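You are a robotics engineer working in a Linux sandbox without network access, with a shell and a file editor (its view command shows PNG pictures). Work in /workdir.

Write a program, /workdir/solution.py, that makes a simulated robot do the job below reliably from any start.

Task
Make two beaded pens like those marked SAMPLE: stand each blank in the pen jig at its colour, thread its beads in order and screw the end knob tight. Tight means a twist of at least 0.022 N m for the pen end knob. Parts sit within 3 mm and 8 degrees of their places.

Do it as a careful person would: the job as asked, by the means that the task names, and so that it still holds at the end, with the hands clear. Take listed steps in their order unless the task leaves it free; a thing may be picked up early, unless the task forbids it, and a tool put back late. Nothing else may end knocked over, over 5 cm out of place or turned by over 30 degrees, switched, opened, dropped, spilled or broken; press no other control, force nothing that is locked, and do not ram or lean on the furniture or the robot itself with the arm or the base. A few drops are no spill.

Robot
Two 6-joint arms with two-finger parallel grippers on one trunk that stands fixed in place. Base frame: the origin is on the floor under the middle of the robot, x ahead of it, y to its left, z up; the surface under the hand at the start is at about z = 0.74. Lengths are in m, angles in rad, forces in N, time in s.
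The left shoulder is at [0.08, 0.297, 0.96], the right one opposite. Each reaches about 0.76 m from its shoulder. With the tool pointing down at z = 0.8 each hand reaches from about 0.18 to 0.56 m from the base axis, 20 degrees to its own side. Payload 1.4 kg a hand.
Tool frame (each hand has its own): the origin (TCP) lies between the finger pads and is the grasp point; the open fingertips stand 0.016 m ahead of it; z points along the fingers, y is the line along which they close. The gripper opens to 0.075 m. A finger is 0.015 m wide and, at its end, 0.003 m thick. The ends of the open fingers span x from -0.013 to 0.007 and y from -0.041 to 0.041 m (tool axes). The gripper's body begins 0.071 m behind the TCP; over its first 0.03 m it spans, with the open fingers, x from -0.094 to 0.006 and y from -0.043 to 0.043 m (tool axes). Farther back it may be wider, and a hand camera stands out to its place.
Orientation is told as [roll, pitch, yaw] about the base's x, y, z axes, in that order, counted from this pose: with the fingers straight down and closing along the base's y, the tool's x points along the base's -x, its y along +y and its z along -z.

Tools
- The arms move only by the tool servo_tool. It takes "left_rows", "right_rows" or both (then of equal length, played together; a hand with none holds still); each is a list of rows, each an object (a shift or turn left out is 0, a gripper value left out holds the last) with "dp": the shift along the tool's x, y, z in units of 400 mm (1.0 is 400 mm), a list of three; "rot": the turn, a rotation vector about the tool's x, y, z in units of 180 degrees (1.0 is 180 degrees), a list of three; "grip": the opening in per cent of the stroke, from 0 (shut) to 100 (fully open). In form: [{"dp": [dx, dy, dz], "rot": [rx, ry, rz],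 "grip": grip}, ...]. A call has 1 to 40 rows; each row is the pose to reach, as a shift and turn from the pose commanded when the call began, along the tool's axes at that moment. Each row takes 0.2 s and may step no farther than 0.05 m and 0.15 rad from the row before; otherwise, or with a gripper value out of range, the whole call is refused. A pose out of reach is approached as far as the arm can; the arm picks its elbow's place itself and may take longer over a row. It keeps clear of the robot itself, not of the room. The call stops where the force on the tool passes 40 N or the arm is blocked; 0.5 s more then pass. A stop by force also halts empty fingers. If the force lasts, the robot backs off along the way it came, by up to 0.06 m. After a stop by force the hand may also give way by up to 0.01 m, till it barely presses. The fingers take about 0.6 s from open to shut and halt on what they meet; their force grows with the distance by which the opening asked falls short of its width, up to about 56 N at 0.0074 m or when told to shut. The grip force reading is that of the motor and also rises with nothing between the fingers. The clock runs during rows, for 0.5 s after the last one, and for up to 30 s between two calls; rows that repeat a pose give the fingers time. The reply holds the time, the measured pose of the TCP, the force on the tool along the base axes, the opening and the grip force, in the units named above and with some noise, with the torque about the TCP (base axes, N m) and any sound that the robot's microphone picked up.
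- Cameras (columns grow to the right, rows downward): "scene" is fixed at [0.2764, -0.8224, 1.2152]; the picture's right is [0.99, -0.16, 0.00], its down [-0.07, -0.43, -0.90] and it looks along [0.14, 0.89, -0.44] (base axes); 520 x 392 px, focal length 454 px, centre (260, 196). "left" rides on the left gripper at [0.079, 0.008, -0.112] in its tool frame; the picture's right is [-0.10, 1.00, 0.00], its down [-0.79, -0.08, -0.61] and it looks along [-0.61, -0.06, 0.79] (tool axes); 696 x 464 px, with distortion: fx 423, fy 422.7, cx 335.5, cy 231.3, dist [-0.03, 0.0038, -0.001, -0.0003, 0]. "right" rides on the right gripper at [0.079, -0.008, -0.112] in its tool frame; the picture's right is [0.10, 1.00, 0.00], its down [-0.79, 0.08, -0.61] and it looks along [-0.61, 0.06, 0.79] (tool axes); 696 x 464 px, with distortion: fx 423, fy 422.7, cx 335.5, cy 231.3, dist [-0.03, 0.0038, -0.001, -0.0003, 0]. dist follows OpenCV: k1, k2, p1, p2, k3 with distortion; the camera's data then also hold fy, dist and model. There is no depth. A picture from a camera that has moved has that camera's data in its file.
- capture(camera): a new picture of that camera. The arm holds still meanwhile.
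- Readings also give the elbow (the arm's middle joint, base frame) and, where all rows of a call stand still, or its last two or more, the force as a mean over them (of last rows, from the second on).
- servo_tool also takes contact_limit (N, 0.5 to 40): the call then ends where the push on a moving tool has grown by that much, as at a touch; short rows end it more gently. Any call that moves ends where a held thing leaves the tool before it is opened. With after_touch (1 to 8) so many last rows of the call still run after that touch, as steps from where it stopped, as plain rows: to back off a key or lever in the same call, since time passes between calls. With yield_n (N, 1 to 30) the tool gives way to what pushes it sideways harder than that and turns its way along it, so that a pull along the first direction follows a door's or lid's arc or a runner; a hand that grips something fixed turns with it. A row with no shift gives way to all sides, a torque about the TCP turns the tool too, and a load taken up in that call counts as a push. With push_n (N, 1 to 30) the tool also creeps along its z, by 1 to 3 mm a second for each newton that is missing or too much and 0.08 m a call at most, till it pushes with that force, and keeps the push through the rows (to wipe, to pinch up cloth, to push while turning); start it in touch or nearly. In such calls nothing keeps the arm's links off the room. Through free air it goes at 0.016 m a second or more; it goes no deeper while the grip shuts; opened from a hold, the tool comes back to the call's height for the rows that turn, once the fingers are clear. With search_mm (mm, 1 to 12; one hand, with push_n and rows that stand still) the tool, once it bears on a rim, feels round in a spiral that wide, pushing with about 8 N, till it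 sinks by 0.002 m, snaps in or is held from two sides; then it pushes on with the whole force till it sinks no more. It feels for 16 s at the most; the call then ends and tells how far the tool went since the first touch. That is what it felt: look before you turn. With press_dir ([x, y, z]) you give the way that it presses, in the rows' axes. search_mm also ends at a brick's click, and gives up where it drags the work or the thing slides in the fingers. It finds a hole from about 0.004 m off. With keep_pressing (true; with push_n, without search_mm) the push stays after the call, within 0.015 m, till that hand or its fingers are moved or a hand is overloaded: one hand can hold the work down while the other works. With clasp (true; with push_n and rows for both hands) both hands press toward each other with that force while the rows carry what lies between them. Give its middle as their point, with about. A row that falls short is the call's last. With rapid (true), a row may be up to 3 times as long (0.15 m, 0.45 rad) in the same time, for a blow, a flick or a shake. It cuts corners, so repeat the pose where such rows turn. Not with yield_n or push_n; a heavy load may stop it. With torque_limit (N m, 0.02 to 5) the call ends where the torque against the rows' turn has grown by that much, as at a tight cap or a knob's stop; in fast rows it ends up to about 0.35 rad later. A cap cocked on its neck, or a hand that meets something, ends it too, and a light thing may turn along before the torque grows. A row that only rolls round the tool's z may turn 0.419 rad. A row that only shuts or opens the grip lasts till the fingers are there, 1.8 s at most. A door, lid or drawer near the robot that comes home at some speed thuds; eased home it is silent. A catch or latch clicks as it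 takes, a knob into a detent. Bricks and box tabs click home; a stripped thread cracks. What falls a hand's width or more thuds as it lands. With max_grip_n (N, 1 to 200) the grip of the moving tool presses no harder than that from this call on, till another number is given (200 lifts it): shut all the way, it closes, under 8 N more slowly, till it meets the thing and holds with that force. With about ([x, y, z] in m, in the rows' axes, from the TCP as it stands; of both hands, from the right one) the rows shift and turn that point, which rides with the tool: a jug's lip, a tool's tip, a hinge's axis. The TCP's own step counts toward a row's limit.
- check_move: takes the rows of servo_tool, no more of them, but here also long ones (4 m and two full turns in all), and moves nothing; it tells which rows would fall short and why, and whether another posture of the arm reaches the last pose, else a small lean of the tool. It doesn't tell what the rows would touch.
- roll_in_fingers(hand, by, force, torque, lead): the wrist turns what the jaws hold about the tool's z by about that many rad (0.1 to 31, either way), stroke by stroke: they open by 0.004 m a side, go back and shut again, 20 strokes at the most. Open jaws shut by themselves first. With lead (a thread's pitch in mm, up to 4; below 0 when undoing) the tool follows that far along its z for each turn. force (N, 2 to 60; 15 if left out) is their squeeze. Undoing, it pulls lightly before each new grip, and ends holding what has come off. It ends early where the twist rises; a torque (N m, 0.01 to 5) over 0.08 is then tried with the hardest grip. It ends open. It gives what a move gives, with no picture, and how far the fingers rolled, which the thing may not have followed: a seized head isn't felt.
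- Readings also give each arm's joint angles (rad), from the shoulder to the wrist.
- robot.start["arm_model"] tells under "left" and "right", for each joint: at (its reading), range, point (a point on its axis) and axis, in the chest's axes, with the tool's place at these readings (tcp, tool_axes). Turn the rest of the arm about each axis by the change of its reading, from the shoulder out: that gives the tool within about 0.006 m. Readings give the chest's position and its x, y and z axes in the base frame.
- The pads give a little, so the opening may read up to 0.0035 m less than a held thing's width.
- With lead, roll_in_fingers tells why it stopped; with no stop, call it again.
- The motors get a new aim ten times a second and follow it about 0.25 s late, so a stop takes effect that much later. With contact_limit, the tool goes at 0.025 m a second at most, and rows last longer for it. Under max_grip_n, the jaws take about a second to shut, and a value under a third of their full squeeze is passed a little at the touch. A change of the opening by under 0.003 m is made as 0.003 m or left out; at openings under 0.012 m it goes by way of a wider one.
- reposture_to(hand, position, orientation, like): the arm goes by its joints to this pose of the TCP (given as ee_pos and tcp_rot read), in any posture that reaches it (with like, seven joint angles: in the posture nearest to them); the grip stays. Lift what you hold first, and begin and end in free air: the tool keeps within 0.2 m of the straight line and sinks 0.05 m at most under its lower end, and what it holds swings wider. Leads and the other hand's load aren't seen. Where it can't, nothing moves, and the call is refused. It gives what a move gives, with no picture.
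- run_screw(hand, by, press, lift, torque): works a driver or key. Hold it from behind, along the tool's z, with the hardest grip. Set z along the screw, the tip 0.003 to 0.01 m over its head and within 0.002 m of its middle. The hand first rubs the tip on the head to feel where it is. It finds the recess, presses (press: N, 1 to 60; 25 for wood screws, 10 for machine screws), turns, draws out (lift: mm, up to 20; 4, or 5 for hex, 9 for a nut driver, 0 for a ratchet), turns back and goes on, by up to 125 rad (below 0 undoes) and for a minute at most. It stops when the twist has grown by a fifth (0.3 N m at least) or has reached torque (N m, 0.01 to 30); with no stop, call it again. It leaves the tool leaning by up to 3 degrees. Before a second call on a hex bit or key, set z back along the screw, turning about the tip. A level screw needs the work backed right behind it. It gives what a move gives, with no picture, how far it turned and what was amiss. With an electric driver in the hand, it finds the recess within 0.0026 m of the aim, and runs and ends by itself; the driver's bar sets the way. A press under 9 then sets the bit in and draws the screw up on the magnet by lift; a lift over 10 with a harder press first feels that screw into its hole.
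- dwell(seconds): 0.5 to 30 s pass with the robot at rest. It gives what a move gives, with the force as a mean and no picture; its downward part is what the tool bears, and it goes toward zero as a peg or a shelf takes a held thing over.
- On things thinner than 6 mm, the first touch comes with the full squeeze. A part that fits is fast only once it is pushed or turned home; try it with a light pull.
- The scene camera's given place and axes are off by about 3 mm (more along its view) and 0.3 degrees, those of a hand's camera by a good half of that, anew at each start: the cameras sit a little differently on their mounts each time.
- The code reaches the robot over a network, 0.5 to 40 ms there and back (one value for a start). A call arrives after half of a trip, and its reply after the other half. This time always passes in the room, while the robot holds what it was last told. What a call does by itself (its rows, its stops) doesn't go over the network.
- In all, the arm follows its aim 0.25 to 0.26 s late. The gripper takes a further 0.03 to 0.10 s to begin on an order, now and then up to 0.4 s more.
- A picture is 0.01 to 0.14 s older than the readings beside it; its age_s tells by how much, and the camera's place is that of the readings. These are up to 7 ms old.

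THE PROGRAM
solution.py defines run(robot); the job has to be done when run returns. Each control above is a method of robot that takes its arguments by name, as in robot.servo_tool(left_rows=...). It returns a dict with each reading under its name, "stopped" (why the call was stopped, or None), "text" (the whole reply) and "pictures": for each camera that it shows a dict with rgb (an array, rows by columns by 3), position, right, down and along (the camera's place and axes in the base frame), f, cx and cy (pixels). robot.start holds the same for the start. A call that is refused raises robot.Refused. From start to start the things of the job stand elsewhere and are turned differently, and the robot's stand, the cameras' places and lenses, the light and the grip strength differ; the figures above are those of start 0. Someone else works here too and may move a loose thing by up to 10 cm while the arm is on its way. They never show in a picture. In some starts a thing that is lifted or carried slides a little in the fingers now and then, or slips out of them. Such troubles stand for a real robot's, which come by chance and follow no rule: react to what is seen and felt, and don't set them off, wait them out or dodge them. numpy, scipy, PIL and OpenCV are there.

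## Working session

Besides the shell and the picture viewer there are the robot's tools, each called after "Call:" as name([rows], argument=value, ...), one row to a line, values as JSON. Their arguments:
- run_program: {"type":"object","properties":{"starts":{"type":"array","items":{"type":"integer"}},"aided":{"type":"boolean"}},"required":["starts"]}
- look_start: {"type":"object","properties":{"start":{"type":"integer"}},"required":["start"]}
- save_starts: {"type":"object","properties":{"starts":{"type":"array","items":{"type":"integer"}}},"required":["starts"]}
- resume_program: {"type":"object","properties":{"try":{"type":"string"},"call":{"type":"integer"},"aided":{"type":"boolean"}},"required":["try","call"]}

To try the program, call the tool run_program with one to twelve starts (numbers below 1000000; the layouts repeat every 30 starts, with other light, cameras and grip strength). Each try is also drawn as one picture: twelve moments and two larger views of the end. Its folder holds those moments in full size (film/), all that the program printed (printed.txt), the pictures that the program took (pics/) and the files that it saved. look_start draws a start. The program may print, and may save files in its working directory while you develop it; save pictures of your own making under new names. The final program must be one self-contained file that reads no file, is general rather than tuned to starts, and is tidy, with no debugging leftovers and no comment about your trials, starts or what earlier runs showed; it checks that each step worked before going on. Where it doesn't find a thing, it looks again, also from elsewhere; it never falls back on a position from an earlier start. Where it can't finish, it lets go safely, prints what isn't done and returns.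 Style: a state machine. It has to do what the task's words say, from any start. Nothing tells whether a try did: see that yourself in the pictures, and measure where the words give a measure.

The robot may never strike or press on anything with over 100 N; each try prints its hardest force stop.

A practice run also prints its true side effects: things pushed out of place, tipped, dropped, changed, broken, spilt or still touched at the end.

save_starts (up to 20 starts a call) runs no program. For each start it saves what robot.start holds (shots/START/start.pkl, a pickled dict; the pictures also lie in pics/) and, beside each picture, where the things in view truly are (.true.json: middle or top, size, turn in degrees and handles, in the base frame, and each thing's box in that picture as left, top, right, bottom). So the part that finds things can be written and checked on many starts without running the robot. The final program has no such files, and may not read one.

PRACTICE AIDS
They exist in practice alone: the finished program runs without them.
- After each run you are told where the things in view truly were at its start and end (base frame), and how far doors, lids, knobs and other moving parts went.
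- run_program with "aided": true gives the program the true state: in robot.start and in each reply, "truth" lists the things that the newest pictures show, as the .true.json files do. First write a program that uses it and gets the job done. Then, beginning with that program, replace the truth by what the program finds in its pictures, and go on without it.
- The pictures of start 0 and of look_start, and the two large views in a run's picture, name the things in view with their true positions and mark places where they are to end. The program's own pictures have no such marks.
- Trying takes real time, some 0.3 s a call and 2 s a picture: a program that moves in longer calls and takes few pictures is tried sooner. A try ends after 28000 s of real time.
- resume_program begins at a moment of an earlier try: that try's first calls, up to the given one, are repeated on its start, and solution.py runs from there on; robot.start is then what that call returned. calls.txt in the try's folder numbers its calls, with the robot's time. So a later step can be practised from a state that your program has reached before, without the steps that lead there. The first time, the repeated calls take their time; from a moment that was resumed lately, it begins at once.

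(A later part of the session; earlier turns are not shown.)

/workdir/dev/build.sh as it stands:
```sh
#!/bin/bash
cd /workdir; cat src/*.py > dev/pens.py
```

```bash
cd /workdir; cat src/60_scene*; cat dev/go.sh dev/lg.sh dev/ed.py
```

```text
# ---------------------------------------------------------------- what stands on the table

JIG_TOP, SAMPLE_TOP, HOLDER_TOP = TABLE + 0.05, TABLE + 0.045, TABLE + 0.04
FELT, RIM = TABLE + 0.008, TABLE + 0.012
STANDING = TABLE + 0.055        # the height of a standing blank's origin
TIP = STANDING + BLANK_TIP      # the height of the rod's tip
STACK = 0.07                    # the beads of one pen
CELL = 2 * MM
GRID = np.moveaxis(np.mgrid[0.17:0.8:CELL, -0.62:0.5:CELL], 0, -1)
ANY_WAY = Rotation.random(700, random_state=0).as_matrix()


@dataclass(eq=False)
class Part:
    kind: Kind
    pose: Pose
    quality: float = 0.0
    checked: bool = False       # a hand has had a close look at it

    @property
    def axis(self):
        return self.pose.R[:, 2]

    @property
    def claim(self):
        """Which of two fits at one place to believe; a knob is so plain that a bead would fit as one too."""
        return self.quality - 0.25 * (self.kind is KNOB)

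    @property
    def upright(self):
        return abs(self.axis[2]) > math.cos(12 * DEG)

    @property
    def solids(self):
        body = Solid.around(self.pose.apply(self.kind.points))
        if self.kind.blank:
            return [body, Solid.around(self.pose.apply(lathe((1.5, BLANK_FOOT / MM), (1.5, BLANK_TIP / MM))))]
        if not self.kind.square and abs(self.axis[2]) > 0.99:
            return [Solid(body.x, body.y, body.low, body.high, self.kind.radius)]
        return [body]


def mosaic(views, z, solids=()):
    """The median of what the pictures show at one height, as hue, saturation and brightness on the grid."""
    points = np.dstack([GRID, np.full(GRID.shape[:2], z)])
    layers = []
    for view in views:
        colour = view.table_colour()
        exposure = 1 if colour is None else 100 / np.mean(colour * view.gain)
        image = view.balanced() * np.float32(exposure)
        image[view.cover(5) | view.mask([solid.corners for solid in solids], 2)] = np.nan
        pixels, sight = view.project(points), points - view.camera.p
        layers.append(sample(image, pixels))
        layers[-1][~view.inside(pixels) | (norm(sight) > 0.52) | (unit(sight)[..., 2] > -0.45)
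                   | (sight @ view.camera.R[:, 2] < 0.05)] = np.nan
    layers = np.sort(layers, 0)
    count = np.isfinite(layers).sum(0, keepdims=True)
    return to_hsv(np.nan_to_num(np.take_along_axis(layers, count // 2, 0)[0]))


def peaks(response, count, least):
    """The grid places of the highest local maxima."""
    tops = np.argwhere((response == cv2.dilate(response, np.ones((7, 7)))) & (response > least))
    return [GRID[tuple(top)] for top in sorted(tops, key=lambda top: -response[tuple(top)])[:count]]


def blobs(image, sigma=2.6):
    """High at bright spots, but not along bright lines."""
    across, down = slopes(blur(image, sigma))
    (xx, xy), (_, yy) = slopes(across), slopes(down)
    return -4 * sigma ** 2 * ((xx + yy) / 2 + np.hypot((xx - yy) / 2, xy))


def evened(hsv):
    """A mosaic with the shading of the table taken out."""
    usual = cv2.medianBlur(np.uint8(np.where(hsv[..., 2] > 0, hsv[..., 2], 100).clip(0, 255)), 21)
    return hsv * np.dstack([np.ones(usual.shape + (2,)), 100 / np.clip(usual, 50, 125)])


def cell_at(place):
    return tuple(np.clip(np.round((place[:2] - GRID[0, 0]) / CELL).astype(int), 0, np.array(GRID.shape[:2]) - 1))


def footprint(solids, grow):
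    mask = np.zeros(GRID.shape[:2], np.uint8)
    for solid in solids:
        corners = (dataclasses.replace(solid, radius=solid.radius + grow).corners[:, :2] - GRID[0, 0]) / CELL
        cv2.fillConvexPoly(mask, cv2.convexHull(np.int32(np.round(corners[:, ::-1]))), 1)
    return mask > 0


def patches_of(kind, point, views, solids=(), most=5, margin=0.012):
    """Evidence from the nearest pictures in which the point is in plain view."""
    patches = []
    for view in sorted(views, key=lambda view: norm(view.camera.p - point)):
        pixel = view.project(point)
        if view.camera.local(point)[2] > 0.05 and view.inside(pixel, 8) and len(patches) < most:
            hidden = view.cover(2) | view.mask([s.corners for s in solids if s.may_hide(point, view.camera.p)], 2)
            if not hidden[int(pixel[1]), int(pixel[0])]:
                patches.append(Patch(view, Pose(point, np.eye(3)), kind, hidden, margin))
    return patches


def stub(blank):
    """What shows of a standing blank's barrel, about the blank's own origin."""
    return Kind(blank.name, blank.colour, lathe((6, 0), (6, 35)), bores=(), cut=(-1,))


def scatter(point, reach, step, turns=(0,)):
    offsets = np.arange(-reach, reach + step / 2, step)
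    return [Pose(point + [dx, dy, 0], rot_z(turn)) for dx in offsets for dy in offsets for turn in turns]


def fit_upright(kind, point, views, solids=(), reach=0.006, turns=(0,)):
    """Fit an upright thing whose height is known."""
    patches = patches_of(kind, point, views, solids, margin=reach + 0.008)
    if not patches:
        return Fit(Pose(point, np.eye(3)), 0.0, 0.0, 0.0)
    return fit_pose(patches, scatter(point, reach, reach / 3, turns), np.diag([reach / 3, reach / 3, MM]),
                    (0, 0, 0.06 * (len(turns) > 1)), lambda p, R: 0.02 * ((p[:, 2] - point[2]) / MM) ** 2)


class Scene:
    """The jig, the samples, the loose things and how far each pen has got."""

    def __init__(self):
        self.holes = {}         # the mouth of each colour's hole in the jig
        self.samples = {}       # the origin of each colour's sample pen
        self.fixtures = []
        self.holder = []
        self.boards = []
        self.clutter = []
        self.parts = []
        self.pens = {}          # what is threaded on each blank that stands in the jig

    def on_axis(self, name, z):
        return np.r_[self.holes[name][:2], z]

    def progress(self, name):
        """How many parts a pen bears; -1 before its blank stands."""
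        return len(self.pens[name]) if name in self.pens else -1

    def stack_top(self, name, count=None):
        """The height up to which a pen is filled by its first so many parts."""
        return STANDING + BLANK_COLLAR + sum(kind.height for kind in self.pens[name][:count])

    def pen_solids(self, name):
        x, y, _ = self.holes[name]
        collar, top = self.stack_top(name, 0), self.stack_top(name) + 0.004 * (KNOB in self.pens[name])
        solids = [Solid(x, y, TABLE, collar, 0.008), Solid(x, y, TABLE, TIP, 0.004)]
        return solids + [Solid(x, y, collar, top, 0.013)] * bool(self.pens[name])

    def tall_solids(self, without=None):
        return (self.fixtures + self.holder + [s for name in self.pens if name != without for s in self.pen_solids(name)]
                + [s for part in self.parts if part.kind.blank and part is not without for s in part.solids])

    def space(self, without=None):
        """Everything that the arms have to keep clear of, but for one part or the pen of one colour."""
        solids = self.tall_solids(without) + self.clutter
        solids += [s for part in self.parts if not part.kind.blank and part is not without for s in part.solids]
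        for board in self.boards:
            solids.append(dataclasses.replace(board, high=FELT))
            for sign in (-1, 1):
                end, side = board.frame.apply(sign * (board.halves - 2 * MM) * np.eye(3)[:2])
                solids += [Solid(*end[:2], TABLE, RIM, 0, 4 * MM, board.width, board.yaw),
                           Solid(*side[:2], TABLE, RIM, 0, board.length, 4 * MM, board.yaw)]
        return Space(solids)

    def supports(self, point):
        """The heights on which a thing at this place may rest."""
        for board in self.boards:
            inside = (board.halves - abs(board.frame.local(point)))[:2].min()
            if inside > -0.008:
                return np.array([FELT] if inside > 0.014 else [TABLE, FELT, RIM])
        return np.array([TABLE])

    def find_fixtures(self, views):
        """The jig and the block of samples each bear a pink and a teal ring, the one on wood, the other on white."""
        top = mosaic(views, (JIG_TOP + SAMPLE_TOP) / 2)
        distance = norm(np.moveaxis(np.mgrid[-10:11, -10:11], 0, -1)) * CELL
        ring, land = abs(distance - 0.0105) < 0.003, distance > 0.016
        template = np.float32(ring / ring.sum() - 0.5 * land / land.sum())
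        pinks, teals = (peaks(cv2.filter2D(kind.colour.likeness(top), -1, template), 8, 0.12) for kind in RINGS.values())
        pairs = [(a, b) for a in pinks for b in teals if abs(norm(a - b) - 0.07) < 0.012]
        saturation = blur(top[..., 1], 3)
        jigs, samples = [], []
        for pair in pairs:
            if saturation[cell_at(np.mean(pair, 0))] > 0.17:
                jigs.append([fit_upright(kind, np.r_[place, JIG_TOP], views) for kind, place in zip(RINGS.values(), pair)])
            else:
                samples.append([fit_upright(stub(kind), np.r_[place, STANDING - JIG_TOP + SAMPLE_TOP], views, reach=0.012)
                                for kind, place in zip(BLANKS.values(), pair)])
        if not jigs or not samples:
            raise Setback('the jig or the samples are not in view')
        rings, pens = (max(options, key=lambda fits: min(fit.quality for fit in fits)) for options in (jigs, samples))
        if min(fit.quality for fit in rings + pens) < 0.5:
            raise Setback('the jig or the samples are not seen clearly')
        self.holes = {name: np.r_[fit.pose.p[:2], JIG_TOP] for name, fit in zip(BLANKS, rings)}
        self.samples = {name: fit.pose.p for name, fit in zip(BLANKS, pens)}
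        self.fixtures = [Solid(x, y, TABLE, TABLE + 0.185, 0.012) for x, y, _ in self.samples.values()]
        for (a, b), high in ((self.holes.values(), JIG_TOP), (self.samples.values(), SAMPLE_TOP)):
            x, y, _ = (a + b) / 2
            self.fixtures += [Solid(x, y, TABLE, high, 0, 0.13, 0.06, heading(a - b)),
                              Solid(x, y, TABLE, TABLE + 0.003, 0, 0.17, 0.02, heading(a - b))]

    def read_sample(self, name, views):
        """The row of beads, from the collar up, that best explains a sample pen; each picture may be a little off in height."""
        collar = self.samples[name] + BLANK_COLLAR * UP
        full, slack = round(STACK / MM), 6
        worth = {}
        for kind in BEADS:
            centres = collar + (np.arange(-slack, full + slack) * MM + kind.height / 2)[:, None] * UP
            patches = patches_of(kind, collar + STACK / 2 * UP, views, most=6, margin=0.042)
            worth[kind] = round(kind.height / MM), np.array([patch.colouring(centres) for patch in patches])
        if len(patches) < 2:
            raise Setback(f'the {name} sample is not in view')

        def rows(beads, height, total):
            if height == full:
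                yield total.max(1).mean() / full - 0.02 * len(beads), beads
            for kind, (step, table) in worth.items():
                if height + step <= full:
                    yield from rows(beads + [kind], height + step, total + step * table[:, height:height + 2 * slack + 1])

        merit, beads = max(rows([], 0, 0), key=lambda row: row[0])
        if merit < 0.25:
            raise Setback(f'the {name} sample is not seen clearly')
        return beads

    def find_loose(self, views):
        """Make the list of loose things anew."""
        self.holder, self.boards, self.clutter, self.parts = [], [], [], []
        self.find_holder(views)
        self.find_lying_blanks(views)
        low = mosaic(views, RIM, self.tall_solids())
        self.find_boards(BOARD.colour.likeness(low), views)
        layers = [evened(layer) for layer in (low, mosaic(views, TABLE + 0.006, self.tall_solids()))]
        found = []
        for kind in BEADS + [KNOB]:
            response = np.max([blobs(kind.colour.likeness(layer)) for layer in layers], 0)
            for place in peaks(response, 18 if kind in (GOLD, KNOB) else 10, 0.18):
                found.append(self.locate(kind, np.r_[place, self.supports(np.r_[place, 0])[0] + kind.height / 2], views))
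        for part in sorted(filter(None, found), key=lambda part: -part.claim):
            if all(norm(part.pose.p - other.pose.p) > 0.012 for other in self.parts):
                self.parts.append(part)
        known = footprint(self.tall_solids() + self.boards + [s for part in self.parts for s in part.solids], 0.008)
        odd = (low[..., 2] > 0) & ~known & ((low[..., 1] > 0.25) | (abs(low[..., 2] - 105) > 60))
        odd = cv2.morphologyEx(cv2.morphologyEx(np.uint8(odd), cv2.MORPH_CLOSE, np.ones((3, 3))), cv2.MORPH_OPEN, np.ones((4, 4)))
        labels, count = ndimage.label(odd)
        for label in range(1, count + 1):
            solid = Solid.around(np.c_[GRID[labels == label], np.full((labels == label).sum(), TABLE)])
            solid.high += 0.026 if min(solid.length, solid.width) < 0.045 else 0.15
            self.clutter.append(solid)

    def find_holder(self, views):
        wood = WOOD.likeness(mosaic(views, HOLDER_TOP)) * ~footprint(self.fixtures, 0.008)
        for place in peaks(blur(wood, 10), 1, 0.45):
            holder = fit_upright(HOLDER, np.r_[place, HOLDER_TOP - HOLDER.height / 2], views, self.tall_solids(),
                                 0.021, np.arange(0, 180, 9) * DEG).pose
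            self.holder = [Solid(*holder.p[:2], TABLE, HOLDER_TOP, 0, *HOLDER.size[:2], heading(holder.R[:, 0]))]
            for kind in (kind for name, kind in BLANKS.items() if name not in self.pens):
                fits = [fit_upright(stub(kind), np.r_[holder.apply([x, 0, 0])[:2], STANDING - MM], views, reach=0.009)
                        for x in (-0.03, 0.03)]
                best = max(fits, key=lambda fit: fit.quality)
                if best.quality > 0.7:
                    self.parts.append(Part(kind, best.pose, best.quality))

    def find_lying_blanks(self, views):
        for name, kind in BLANKS.items():
            if name not in self.pens and all(part.kind is not kind for part in self.parts):
                places = peaks(blur(kind.colour.likeness(mosaic(views, FELT, self.tall_solids())), 7), 4, 0.1)
                found = [self.locate_blank(Part(kind, Pose(np.r_[place, FELT], rot_y(90 * DEG))), views) for place in places]
                self.parts += sorted(filter(None, found), key=lambda part: part.quality)[-1:]

    def find_boards(self, wood, views):
        offsets = np.moveaxis(np.mgrid[-56:57, -56:57], 0, -1) * CELL
        turns = np.arange(0, 180, 2) * DEG
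        responses = []
        for turn in turns:
            inside = (BOARD.size[:2] / 2 - abs(offsets @ rot_z(turn)[:2, :2])).min(-1)
            rim, felt = abs(inside - 2 * MM) < 3 * MM, inside > 8 * MM
            responses.append(cv2.filter2D(wood, -1, np.float32(rim / rim.sum() - felt / felt.sum()), borderType=cv2.BORDER_CONSTANT))
        for place in peaks(np.max(responses, 0), 6, 0.41):
            if all(norm(place - [board.x, board.y]) > 0.09 for board in self.boards):
                turn = turns[np.argmax([response[cell_at(place)] for response in responses])]
                fit = fit_upright(BOARD, np.r_[place, RIM - BOARD.height / 2], views, self.tall_solids(), 0.003,
                                  (turn - DEG, turn + DEG))
                self.boards.append(Solid(*fit.pose.p[:2], TABLE, RIM, 0, *BOARD.size[:2], heading(fit.pose.R[:, 0])))

    def locate(self, kind, point, views):
        """The part of this kind that rests near a point, however it lies; None if the pictures show none."""
        patches = patches_of(kind, point, views, self.tall_solids())
        if not patches:
            return None
        supports = self.supports(point)

        def doubt(positions, rotations):
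            lowest = positions[:, 2] + (rotations[:, 2] @ kind.points.T).min(1)
            return (0.012 * (abs(lowest[:, None] - supports).min(1) / MM) ** 2
                    + (0.2 if len(supports) == 1 else 0.08) * kind.unsteadiness(rotations))

        def resting(place, R):
            return [Pose(np.r_[place[:2], support - (kind.points @ R[2]).min()], R) for support in supports]

        turns = np.arange(0, 180, 15) * DEG if kind.square else (0,)
        guesses = [pose for guess in scatter(point, 0.005, 0.0025, turns) for pose in resting(guess.p, guess.R)]
        best = forgiving(patches, fit_pose(patches, guesses, 1.5 * MM * np.eye(3), (0, 0, 0.12 * kind.square), doubt))
        if best.quality < 0.4:
            return None
        guesses = [pose for R in ANY_WAY[::len(supports)] for pose in resting(best.pose.p, R)]
        turn = (0.15, 0.15, 0.15 * kind.square)
        tilted = forgiving(patches, fit_pose(patches, guesses, 1.5 * MM * np.eye(3), turn, doubt, 12, 8))
        if tilted.score > best.score + 0.09 and not Part(kind, tilted.pose).upright:
            best = tilted
        quality = best.quality * min(1.0, 0.55 + 0.25 * best.seen * len(patches))
        return Part(kind, best.pose, quality) if quality > (0.45 if kind is KNOB else 0.7) else None

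    def locate_blank(self, guess, views):
        """The blank that stands or lies near a guess; the rod tells which way a lying one points."""
        kind, point = guess.kind, guess.pose.p
        if guess.upright:
            fit = fit_upright(stub(kind), point, views, reach=0.009)
            return Part(kind, fit.pose, fit.quality) if fit.quality > 0.7 else None
        solids = self.tall_solids(guess)
        patches = patches_of(kind, point, views, solids, margin=0.024)
        if not patches:
            return None
        guesses = [Pose(pose.p, pose.R @ rot_y(90 * DEG)) for pose in scatter(point, 0.016, 0.004, np.arange(0, 180, 10) * DEG)]
        fit = forgiving(patches, fit_pose(patches, guesses, 2 * MM * np.eye(3), (0.08, 0.08, 0), rounds=12,
                                          doubt=lambda p, R: 0.003 * ((p[:, 2] - FELT) / MM) ** 2 + R[:, 2, 2] ** 2))

        def rod_shows(pose):
            patches = patches_of(ROD, pose.apply(ROD_MIDDLE), views, solids)
            pose = Pose(pose.apply(ROD_MIDDLE), pose.R)
            return track(patches, pose, 0.003, (0.03, 0.03, 0)).score if patches else 0.0

        pose = max(fit.pose, Pose(fit.pose.p, fit.pose.R @ rot_x(math.pi)), key=rod_shows)
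        return Part(kind, pose, fit.quality) if fit.quality > 0.8 else None

    def shows_part(self, name, index, views):
        """Whether the pictures show a pen's part, or at -1 its barrel, where it belongs; None if they do not show that place."""
        if index < 0:
            kind, point = stub(BLANKS[name]), self.on_axis(name, STANDING)
        else:
            kind = self.pens[name][index]
            point = self.on_axis(name, self.stack_top(name, index) + kind.height / 2 + 0.003 * (kind is KNOB))
        patches = patches_of(kind, point, views, self.tall_solids(name))
        if not patches:
            return None
        turns = (0, 0, 1.0 * kind.square)
        return bool(forgiving(patches, track(patches, Pose(point, np.eye(3)), 0.006, turns, 0.1)).quality > kind.least)

#!/bin/bash
# go.sh [checkpoint|-] [until-expression]
cd /workdir; sh dev/build.sh
R=None; [ -n "$1" ] && [ "$1" != "-" ] && R="'$(ls /workdir/runs/$1)'"
cat > solution.py <<EOT
import sys;sys.path.insert(0,'/workdir/dev')
import trace_dev
def run(robot):
    trace_dev.main(robot,resume=$R,until=lambda j:${2:-False})
EOT
python -c "import solution"
#!/bin/bash
# lg.sh run from to : log lines between two call numbers
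awk -v a=$2 -v b=$3 '{n=($1=="=="||$1=="STOP"||$1=="SOUND")?$2:$1; if(n+0>0)c=n+0; if(c>=a&&c<=b)print}' /workdir/runs/$1/log.txt | grep -v "register True" | cut -c1-${4:-140}
def sub(f,a,b,n=1):
    import glob
    f=glob.glob(f'/workdir/src/{f}*')[0] if f[0].isdigit() else f
    s=open(f).read();assert s.count(a)==n,(f,a,s.count(a));open(f,'w').write(s.replace(a,b))
```

```bash
cd /workdir; cat src/50_parts*; cat dev/trace_dev.py
```

```text
# ---------------------------------------------------------------- parts and their outlines

@dataclass(frozen=True)
class Colour:
    """A range of hue (degrees), saturation and brightness (the table has 100)."""
    hue: float
    spread: float
    pale: float
    vivid: float = 2.0
    dark: float = 22.0
    bright: float = 999.0
    bleaches: bool = False      # in strong light it shows as white

    def likeness(self, hsv):
        off = abs((hsv[..., 0] - self.hue + 180) % 360 - 180)
        terms = [(self.spread - off) / (0.4 * self.spread), (hsv[..., 1] - self.pale) / (0.03 + 0.25 * abs(self.pale)),
                 (self.vivid - hsv[..., 1]) / 0.06, (hsv[..., 2] - self.dark) / (1 + 0.25 * self.dark),
                 (self.bright - hsv[..., 2]) / (0.3 * self.bright)]
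        glare = [(hsv[..., 2] - 135) / 30, (0.2 - hsv[..., 1]) / 0.06]
        return np.maximum(np.clip(terms, 0, 1).prod(0), self.bleaches * np.clip(glare, 0, 1).prod(0)).astype(np.float32)


class Contrast:
    """Stands in for the colour of a colourless part in a hand: lighter than the fingers and unlike the wall behind."""

    @staticmethod
    def likeness(hsv):
        fingers, wall = np.percentile(hsv[..., 2], (15, 70)) + 1
        terms = [(hsv[..., 2] / fingers - 1.4) / 0.4, (abs(hsv[..., 2] / wall - 1) - 0.04) / 0.1]
        return cv2.morphologyEx(np.clip(terms, 0, 1).prod(0).astype(np.float32), cv2.MORPH_OPEN, np.ones((5, 5)))


def lathe(*profile):
    """Points of a solid of revolution from pairs of radius and height in mm."""
    turns = np.arange(18) * 20 * DEG
    return np.array([(r * math.cos(a), r * math.sin(a), z) for r, z in profile for a in turns]) * [1.008 * MM, 1.008 * MM, MM]


def block(size, bevel):
    corners = np.array(list(itertools.product((-0.5, 0.5), repeat=3)))
    return np.vstack([corners * (np.array(size) - 2 * bevel * (1 - face)) for face in np.eye(3)]) * MM


@dataclass(eq=False)
class Kind:
    """A sort of part: its colour and the points whose hull is its shape, with z along its bore."""
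    name: str
    colour: Colour
    points: np.ndarray
    bores: tuple = (-1, 1)      # the ends at which a hole shows
    square: bool = False        # it has to be gripped by opposite faces
    cut: tuple = ()             # the ends at which the shape merely leaves off
    ribbed: bool = False        # it has a ribbed dome
    blank: bool = False
    least: float = 0.55         # a poorer fit than this shows something else

    @property
    def size(self):
        return np.ptp(self.points, axis=0)

    @property
    def middle(self):
        return self.points.min(0) + self.size / 2

    @property
    def height(self):
        return self.size[2]

    @property
    def radius(self):
        return norm(self.points[:, :2]).max()

    def unsteadiness(self, rotations):
        """From 0 where the part lies on a face or on its side to 1 where it needs something to lean on."""
        up = rotations[:, 2]
        steady = (up ** 4).sum(1) if self.square else up[:, 2] ** 4 + (1 - up[:, 2] ** 2) ** 2
        upside_down = np.maximum(-up[:, 2] - 0.2, 0) * (len(self.bores) == 1)
        return np.sqrt(np.maximum(2 - 2 * steady, 0)) * (self.points is not BALL) * (1 + 2 * self.ribbed) + 10 * upside_down


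BALL = lathe(*[(math.sqrt(81 - z * z), z) for z in (-8, -6.2, -3.4, 0, 3.4, 6.2, 8)])
CUBE = block((15, 15, 15), 0.7)
PINK, TEAL = Colour(345, 22, 0.2), Colour(178, 30, 0.2)
WOOD, BRASS = Colour(30, 14, 0.28), Colour(44, 22, 0.16)
WHITE, BLACK, ANY_COLOUR = Colour(0, 999, -1, 0.18, 106), Colour(0, 999, -1, 0.38, 0, 70), Colour(0, 999, -1, dark=-1)
GOLD = Kind('gold spacer', Colour(40, 15, 0.42), lathe((6.6, -4), (8, -2.6), (8, 2.6), (6.6, 4)))
KNOB = Kind('end knob', WHITE, bores=(-1,), ribbed=True, least=0.35,
            points=lathe((6.2, -7.75), (6.9, -7), (6.9, 0.8), (6.2, 3.8), (4.5, 6.1), (2.2, 7.4), (0, 7.75)))
CREAM = Kind('cream ball', Colour(48, 34, 0.055, 0.34, 65, bleaches=True), BALL)
DAISY = Kind('yellow daisy', Colour(52, 19, 0.24), lathe((9, -5), (10.1, -3.8), (10.1, 3.8), (9, 5)))
BARREL = Kind('white barrel', WHITE, lathe((5, -10.5), (6.6, -6.5), (7.4, -2.2), (7.4, 2.2), (6.6, 6.5), (5, 10.5)))
BEADS = [GOLD, CREAM, DAISY, BARREL,
         Kind('pink ball', Colour(340, 19, 0.2, 0.68), BALL),
         Kind('green ball', Colour(116, 36, 0.2), BALL),
         Kind('blue ball', Colour(218, 24, 0.3), BALL),
         Kind('red book', Colour(0, 14, 0.48), block((17.8, 11.8, 21.8), 0.7), square=True),
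         Kind('purple cube', Colour(270, 26, 0.26), CUBE, square=True),
         Kind('orange cube', Colour(24, 12, 0.5), CUBE, square=True)]
LOOKALIKES = [(CREAM, BARREL, KNOB), (GOLD, DAISY)]
# A blank's origin is the middle of its barrel.
BLANK_FOOT, BLANK_COLLAR, BLANK_TIP = -0.049, 0.039, 0.115
BLANKS = {name: Kind(f'{name} blank', colour, lathe((6, -35), (6, 35)), bores=(), blank=True)
          for name, colour in (('pink', PINK), ('teal', TEAL))}
ROD, ROD_MIDDLE = Kind('rod', BRASS, lathe((1.5, -38), (1.5, 38)), bores=()), 0.077 * UP
RINGS = {name: Kind(f'{name} ring', colour, lathe((14, 0)), bores=())
         for name, colour in (('pink', Colour(328, 44, 0.08)), ('teal', TEAL))}
HOLDER = Kind('blank holder', WOOD, block((120, 60, 40), 0), bores=())
BOARD = Kind('bead board', Colour(36, 24, 0.16), block((180, 95, 12), 0), bores=())


def to_hsv(rgb):
    return cv2.cvtColor(np.ascontiguousarray(rgb, np.float32), cv2.COLOR_RGB2HSV)


def blur(image, sigma):
    return cv2.GaussianBlur(image, (0, 0), sigma)


def slopes(image):
    return [cv2.Sobel(image, cv2.CV_32F, *order, scale=0.125) for order in ((1, 0), (0, 1))]


class Patch:
    """The piece of a picture where a part is expected, seen head-on, as evidence for that kind of part."""
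    RAYS = np.stack([np.cos(np.arange(48) * 7.5 * DEG), np.sin(np.arange(48) * 7.5 * DEG)], 1).astype(np.float32)
    SIDES = RAYS[np.arange(48) % 3 != 2] @ rot_z(3.75 * DEG)[:2, :2].astype(np.float32)

    def __init__(self, view, pose, kind, hidden, margin=0.012):
        self.kind, self.middle = kind, kind.middle
        self.points = kind.points - self.middle
        point = pose.apply(self.middle)
        ahead = unit(point - view.camera.p)
        right = unit(np.cross(ahead, UP + 0.001))
        self.frame = Pose(view.camera.p, np.array([right, np.cross(ahead, right), ahead]).T)
        self.close = view.scale(point) > 2.4 / MM
        self.step = max(0.3 * MM, 0.7 / view.scale(point), norm(self.points).max() / 110)
        self.zoom = norm(point - view.camera.p) / self.step
        self.half = int((norm(self.points).max() + margin) / self.step)
        grid = (np.moveaxis(np.mgrid[:2 * self.half + 1, :2 * self.half + 1][::-1], 0, -1) - self.half) * self.step
        pixels = view.project(point + grid @ self.frame.R[:, :2].T)
        self.rgb = sample(view.balanced(), pixels)
        clear = np.float32(view.inside(pixels, 1) & (sample(np.float32(hidden), pixels) < 0.01))
        inner = blur(cv2.erode(clear, np.ones((3, 3))), 1.0) ** 2
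        usual = np.median(self.rgb.max(2)[clear > 0]) if clear.any() else 100
        likeness = kind.colour.likeness(to_hsv(blur(self.rgb, 0.7) * (100 / np.clip(usual, 40, 125))))
        shade = np.log(blur(self.rgb, 1.0) + 12)
        light = shade.mean(2, keepdims=True)
        across, down = slopes(np.dstack([light, 1.5 * (shade - light)]))
        xx, yy, xy = (across * across).sum(2), (down * down).sum(2), (across * down).sum(2)
        peak = cv2.dilate(xx + yy, np.ones((5, 5))) + 0.012 ** 2
        self.edges = np.dstack([(xx - yy) / peak, 2 * xy / peak, *(3.6 * s for s in slopes(blur(likeness, 1.3)))]) * inner[..., None]
        self.grain = blur(self.edges[..., :2], 1.3)
        self.area = np.dstack([blur(likeness * clear, 1.5), clear, light])

    def pixels(self, local):
        return (local[..., :2] / local[..., 2:] * self.zoom + self.half).astype(np.float32)

    def outline(self, centres, axes):
        """For each pose: the middle in the patch, and points and normals around the outline."""
        middle = self.pixels(centres)[:, None]
        corners = self.pixels(centres[:, None] + self.points @ axes.transpose(0, 2, 1)) - middle
        rim = np.take_along_axis(corners, (corners @ self.RAYS.T).argmax(1)[..., None], 1)
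        chords = np.roll(rim, -1, 1) - rim
        lengths = norm(chords).astype(float) + 1e-4
        walked = np.cumsum(lengths / lengths.sum(1, keepdims=True))
        wanted = (np.arange(len(rim) * 40) + 0.5) / 40
        k = np.searchsorted(walked, wanted)
        left = (walked[k] - wanted) * np.repeat(lengths.sum(1), 40)
        along = unit(chords.reshape(-1, 2)[k])
        points = (rim + chords).reshape(-1, 2)[k] - left[:, None] * along
        return middle, points.reshape(-1, 40, 2), (along[:, ::-1] * [1, -1]).reshape(-1, 40, 2)

    def colouring(self, centres):
        """For upright parts at these places: the share of the near side that has their colour, less that beside them."""
        near = -unit(level(self.frame.R[:, 2]))
        radius, height = self.kind.size[:2].mean() / 2, self.kind.height
        face = [0.9 * radius * rot_z(turn) @ near + rise * height * UP
                for turn in np.linspace(-0.8, 0.8, 5) for rise in np.linspace(-0.35, 0.35, 5)]
        beside = [(self.kind.radius + 1.2 * MM) * sign * self.frame.R[:, 0] for sign in (-1, 1)]
        face, beside = (sample(self.area, self.pixels(self.frame.local(centres[:, None] + spots)))[..., 0].mean(1)
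                        for spots in (face, beside))
        return face - 0.5 * beside

    @staticmethod
    def across(edges, normal):
        """From 1 where an edge in the picture runs across the normal to -1 where it runs along it."""
        x, y = normal[..., 0], normal[..., 1]
        return (x * x - y * y) * edges[..., 0] + 2 * x * y * edges[..., 1]

    def match(self, positions, rotations):
        """How well the part in each of these poses explains the patch, and how much of its outline is in view."""
        centres, axes = self.frame.local(positions + rotations @ self.middle), self.frame.R.T @ rotations
        middle, rim, normal = self.outline(centres, axes)
        bore = axes[:, :, 2]
        counts = np.ones(rim.shape[:2])
        for end in self.kind.cut:
            counts *= end * (normal * unit(bore[:, None, :2])).sum(2) < 0.3
        if self.kind.ribbed and self.kind.colour is WHITE:      # where it faces down, bright metal mirrors the table
            counts *= np.clip(0.6 - normal[..., 1], 0.3, 1)
        edges = sample(self.edges, middle + rim)
        contour = self.across(edges, normal) - 0.6 * (normal * edges[..., 2:]).sum(2)
        inside, outside = sample(self.area, middle + 0.65 * rim), sample(self.area, middle + rim + 1.8 * MM / self.step * normal)
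        score = ((contour + 0.6 * (inside[..., 0] - outside[..., 0])) * counts).sum(1) / counts.sum(1)
        for end in self.kind.bores:
            mouth = centres + end * self.kind.height / 2 * bore
            facing = np.clip((-end * (bore * unit(mouth)).sum(1) - 0.2) / 0.35, 0, 1)
            ring = self.RAYS[::6] @ axes[:, :, :2].transpose(0, 2, 1)
            hole, land = (sample(self.area, self.pixels(mouth[:, None] + r * ring)) for r in (1.1 * MM, 3.6 * MM))
            dark = np.tanh((land[..., 2] - hole[..., 2].mean(1, keepdims=True)) / 0.25) * land[..., 1] * hole[..., 1]
            score += 0.5 * facing * (np.sort(dark, 1)[:, :6].mean(1) - 0.25 * hole[..., 1].mean(1))
        if self.kind.ribbed and self.close:
            ring, pole = self.RAYS[::2] @ axes[:, :, :2].transpose(0, 2, 1), bore[:, None]
            for latitude, weight in ((-0.07, 0.5), (0.3, -0.4), (0.55, -0.4), (0.85, -0.4)):     # the dome's edge, then its ribs
                outward = math.cos(latitude) * ring + math.sin(latitude) * pole
                dome = centres[:, None] + 0.7 * MM * pole + 6.9 * MM * outward
                facing = np.maximum(-(outward * unit(dome)).sum(2) - 0.25, 0)
                meridian = unit((pole - math.sin(latitude) * outward)[..., :2])
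                grain = self.across(sample(self.grain, self.pixels(dome)), meridian)
                score += weight * (grain * facing).sum(1) / (facing.sum(1) + 1)
        return score, (sample(self.area, middle + rim)[..., 1] * counts).sum(1) / counts.sum(1)


@dataclass
class Fit:
    pose: Pose
    score: float        # the match, less the doubt about the pose
    quality: float      # the match of what is in view
    seen: float         # the share of the outline that is in view


def fit_pose(patches, guesses, spread, turn=(0, 0, 0), doubt=None, rounds=9, keep=4):
    """Climb from the best guesses to the pose that the patches show.

    spread maps unit noise to a shift, turn scales the noise about the part's own axes, and
    doubt(positions, rotations) is taken off the match."""
    random = np.random.default_rng(0)

    def judge(positions, rotations):
        score, seen = np.mean([patch.match(positions, rotations) for patch in patches], 0)
        return score - (doubt(positions, rotations) if doubt else 0), score, seen

    positions, rotations = np.array([g.p for g in guesses]), np.array([g.R for g in guesses])
    best = np.argsort(-judge(positions, rotations)[0])[:keep]
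    positions, rotations = positions[best], rotations[best]
    brood = 120 // len(best)
    for size in np.geomspace(1, 0.07, rounds):
        noise = random.normal(size=(len(best), brood, 6)) * size
        noise[:, 0] = 0
        noise[:, 1::3, 3:] = 0
        positions = (positions[:, None] + noise[..., :3] @ np.transpose(spread)).reshape(-1, 3)
        rotations = np.repeat(rotations, brood, 0) @ Rotation.from_rotvec(noise[..., 3:].reshape(-1, 3) * turn).as_matrix()
        worth, score, seen = judge(positions, rotations)
        best = worth.reshape(-1, brood).argmax(1) + brood * np.arange(len(best))
        positions, rotations = positions[best], rotations[best]
    k = worth[best].argmax()
    return Fit(Pose(positions[k], rotations[k]), worth[best[k]], score[best[k]] / max(seen[best[k]], 0.35), seen[best[k]])


def forgiving(patches, fit):
    """The same fit, judged with each picture allowed to be a little off."""
    offsets = np.array([(u, v, 0) for u in np.linspace(-2, 2, 9) for v in np.linspace(-2, 2, 9)])
    gains = []
    for patch in patches:
        score = patch.match(fit.pose.p + MM * offsets @ patch.frame.R.T, np.tile(fit.pose.R, (len(offsets), 1, 1)))[0]
        gains.append((score - 0.02 * norm(offsets) ** 2).max() - score[len(offsets) // 2])
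    return Fit(fit.pose, fit.score + np.mean(gains), fit.quality + np.mean(gains) / max(fit.seen, 0.35), fit.seen)


def track(patches, prior, reach, turn=(0, 0, 0), trust=0.25, free=np.eye(3)):
    """Fit a pose that is expected within reach of prior, along the columns of free, and within these turns about its own axes."""
    noise = np.random.default_rng(1).normal(size=(400, 6)) * np.linspace(0, 1, 400)[:, None]
    guesses = [Pose(prior.p + free @ n[:3] * reach / 2, prior.R @ rot_exp(n[3:] * turn)) for n in noise]

    def doubt(positions, rotations):
        shift = norm(positions - prior.p) / (3 * MM)
        twist = (2 - 2 * rotations[:, :, 2] @ prior.R[:, 2]) / (10 * DEG) ** 2
        return trust * (np.log1p(shift ** 2 / 2) + 0.6 * np.log1p(twist / 2))

    return fit_pose(patches, guesses, 1.5 * MM * free, np.minimum(turn, 0.1), doubt, 11)

"""dev only: logging, recording and checkpoints around pens.py"""
import weakref,sys,pickle,io,os,time,traceback,functools,importlib.util,shutil
sys.path.insert(0,'/workdir/dev')
import pens as P
from pens import *
np.set_printoptions(precision=1,suppress=True,linewidth=220)
SING={'k:'+k.name:k for k in BEADS+[KNOB,HOLDER,BOARD]+list(BLANKS.values())+list(RINGS.values())};SING['ball']=BALL
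BYID={id(v):k for k,v in SING.items()}
RGB={}
class Pk(pickle.Pickler):
    def persistent_id(s,o):
        if id(o) in BYID: return BYID[id(o)]
        if id(o) in RGB: return ('rgb',RGB[id(o)][0])
        if isinstance(o,Proxy): return 'robot'
@functools.lru_cache(400)
def rgb_of(path): return np.ascontiguousarray(cv2.imread(path)[...,::-1])
class Un(pickle.Unpickler):
    robot=None
    def persistent_load(s,k):
        if k=='robot': return s.robot
        if isinstance(k,tuple):
            a=rgb_of(k[1]);RGB[id(a)]=(k[1],a);return a
        return SING[k]
def dumps(o): b=io.BytesIO();Pk(b).dump(o);return b.getvalue()
def loads(b,robot=None): u=Un(io.BytesIO(b));u.robot=robot;return u.load()
def events(d):
    f=open(d+'/events.pkl','rb')
    while True:
        try: yield pickle.load(f)
        except EOFError: return
class Proxy:
    def __init__(s,r): s.r=r;s.calls=0;s.start=r.start;s.Refused=r.Refused;s.truth=[];s.time=0
    def __getattr__(s,n):
        def f(**k):
            s.calls+=1;r=getattr(s.r,n)(**k);s.time=r.get('time',s.time)
            if n=='capture': s.truth=r.get('truth') or []
            if r.get('stopped'): print('   STOP',s.calls,r['stopped'][:110])
            for l in r.get('text','').split('\n'):
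                if 'sound' in l or 'heard' in l: print('   SOUND',s.calls,l)
                elif l.strip() and not l.startswith(('left_','right_','time','chest')) and n!='capture' and 'allow a turn' not in l and 'every row' not in l and 'stops so far' not in l: print('   TEXT',s.calls,l[:400])
            s.keys=list(r)
            return r
        return f
def near(views,kind,p):
    key='knob' if kind is KNOB else kind.name.split()[0]+' pen' if 'blank' in kind.name else kind.name
    c=[t for v in views for t in getattr(v,'truth',[]) if key in t['name']]
    if not c: return '-'
    t=min(c[::-1],key=lambda t:norm(np.array(t['centre'])-p));c=np.array(t['centre'])-.033*UP*('blank' in kind.name)
    return f"e{(p-c)*1e3} T{t['tilt']}"
def tilt(R): return angle_between(R[:,2],UP)/DEG
def main(robot,resume=None,until=None,start=None):
    rb=Proxy(robot);os.makedirs('v',exist_ok=True);os.makedirs('ck',exist_ok=True);ev=open('events.pkl','wb');shutil.copy('/workdir/dev/pens.py','pens_used.py')
    out=sys.stdout;sys.stdout=open('log.txt','w',buffering=1)
    look=Rig.look
    def mylook(self,name):
        v=look(self,name);v.truth=rb.truth;v.call=rb.calls;p=os.path.abspath(f'v/{rb.calls}.jpg')
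        cv2.imwrite(p,v.rgb[...,::-1],[cv2.IMWRITE_JPEG_QUALITY,97,cv2.IMWRITE_JPEG_SAMPLING_FACTOR,cv2.IMWRITE_JPEG_SAMPLING_FACTOR_444]);RGB[id(v.rgb)]=(p,None);weakref.finalize(v.rgb,RGB.pop,id(v.rgb),None);return v
    Rig.look=mylook
    mv=open('moves.txt','w');send=Rig.send
    def mysend(s,paths,gaps=None,**o):
        r=send(s,paths,gaps,**o)
        for h in paths: print(rb.calls,h.name[0],len(paths[h]),'t%.1f'%rb.time,'grip',h.pose.apply(GRIP)*1e3,'lag',(h.pose.apply(GRIP)-h.aim.apply(GRIP))*1e3,'dq',np.round((h.read-h.told)/DEG,2).tolist(),'gap%.1f'%(h.gap*1e3),'F',s.reply[h.name+'_contact_force'],o or '',file=mv,flush=True)
        return r
    Rig.send=mysend
    def rec(owner,name,show):
        f=getattr(owner,name)
        def g(*a,**k):
            b=dumps((a,k));r=None
            try: r=f(*a,**k);return r
            finally:
                pickle.dump((rb.calls,job.state.value,name,b,dumps(r)),ev);ev.flush()
                try: t=show(r,*a,**k) if r is not None else 'None'
                except Exception as e: t=repr(e)
                if t: print(f'   {rb.calls} {name}',t)
        setattr(owner,name,g)
    rec(P,'register',lambda r,v,h,o:f'{r}')
    rec(P,'follow_held',lambda r,p,h,vs:f'n{len(vs)} q{r.quality:.2f} seen{r.seen:.2f} loc{p.pose.p*1e3} tilt{tilt(r.pose.R):.1f} {near(vs,p.kind,r.pose.p)}')
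    rec(P,'follow_loose',lambda r,p,vs,s:f'd{(r.p-p.pose.p)*1e3} {near(vs,p.kind,r.p)}')
    rec(P,'find_marks',lambda r,m,p,vs,*a,**k:f'{m[0].name} q{r.quality:.2f} seen{r.seen:.2f} d{(r.pose.p-p)*1e3} at{r.pose.p*1e3}'+(f' foot{(job.foot-r.pose.p)*1e3}' if job.held else ''))
    rec(Scene,'shows_part',lambda r,s,n,i,vs:f'{n} {i} {r}')
    rec(Scene,'read_sample',lambda r,s,n,vs:' '.join(k.name for k in r))
    rec(Scene,'find_loose',None)
    loc=Scene.locate
    rec(Scene,'locate_blank',lambda r,s,g,vs:f'q{r.quality:.2f} {near(vs,r.kind,r.pose.p)}')
    def myloc(s,k,p,vs):
        if len(vs)>5: return loc(s,k,p,vs)
        b=dumps(((s,k,p,vs),{}));r=loc(s,k,p,vs);pickle.dump((rb.calls,job.state.value,'locate',b,dumps(r)),ev)
        print(f'   {rb.calls} locate',k.name,r and f'q{r.quality:.2f} at{r.pose.p*1e3} tilt{tilt(r.pose.R):.0f} {near(vs,k,r.pose.p)}');return r
    Scene.locate=myloc
    gr=Planner.grasp
    def mygr(s,p,n,direct_only=False):
        g=gr(s,p,n,direct_only)
        if not direct_only:
            def yp(R): return f'{heading(ahead(R))/DEG:.0f}/{math.atan2(R[:,2]@ahead(R),-R[2,2])/DEG:.0f}'
            print('   grasp',g and f'{g.hand.name} {yp(g.pose.R)} g{(g.gap-g.width)*1e3:.0f} z{g.pose.apply(GRIP)[2]*1e3:.0f}>'+('RELAY' if g.delivery is None else yp(g.delivery)))
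        return g
    Planner.grasp=mygr
    st=Rig.settle
    def myst(s,h,g,*a,**k):
        c=rb.calls;st(s,h,g,*a,**k);print(f'   {rb.calls} settle n{rb.calls-c} miss{(h.pose.p-g.p)*1e3}')
    Rig.settle=myst
    gp=Rig.grip
    def mygp(s,h,gap,**k):
        gp(s,h,gap,**k)
        if gap==0 and (job.state.value!='tighten' or k.get('max_grip_n')==22): print(f'   {rb.calls} grip {h.gap*1e3:.1f} F{s.reply[h.name+"_grip_force"]} z{h.pose.apply(GRIP)[2]*1e3:.1f}')
    Rig.grip=mygp
    if resume:
        job,rb.calls=loads(open(resume,'rb').read(),rb);job.rig.note(robot.start)
    if resume:
        for k,v in dict(errands=[],retried=False).items(): job.__dict__.setdefault(k,v)
        for h in job.rig.hands: h.__dict__.setdefault('adrift',False)
    else: job=Job(rb)
    if start: start(job)
    t0=time.time();log=[]
    while job.state is not State.DONE:
        open(f'ck/{rb.calls}_{job.state.value}.pkl','wb').write(dumps((job,rb.calls)))
        if until and until(job): break
        if job.state is not State.CHOOSE: print(f'== {rb.calls} {job.state.value} {job.step} t{rb.time:.0f} real{time.time()-t0:.0f}',flush=True)
        s=job.state;n=sum(job.setbacks.values());c=rb.calls
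        try: job.advance()
        except Exception: traceback.print_exc(file=sys.stdout);break
        if sum(job.setbacks.values())>n: log.append(f'{c}:{s.value}{job.step}')
    job.report()
    sys.stdout=out
    print(*[l[:150] for l in open('log.txt').read().split('\n') if l and l[0] not in ' =' and not l.startswith(('The ','Not done'))][:8],sep='\n')
    print('SUM calls',rb.calls,'t',int(rb.time),'real',int(time.time()-t0),'pens',{k:len(v) for k,v in job.scene.pens.items()},'tight',job.tight,'setbacks',log)
```

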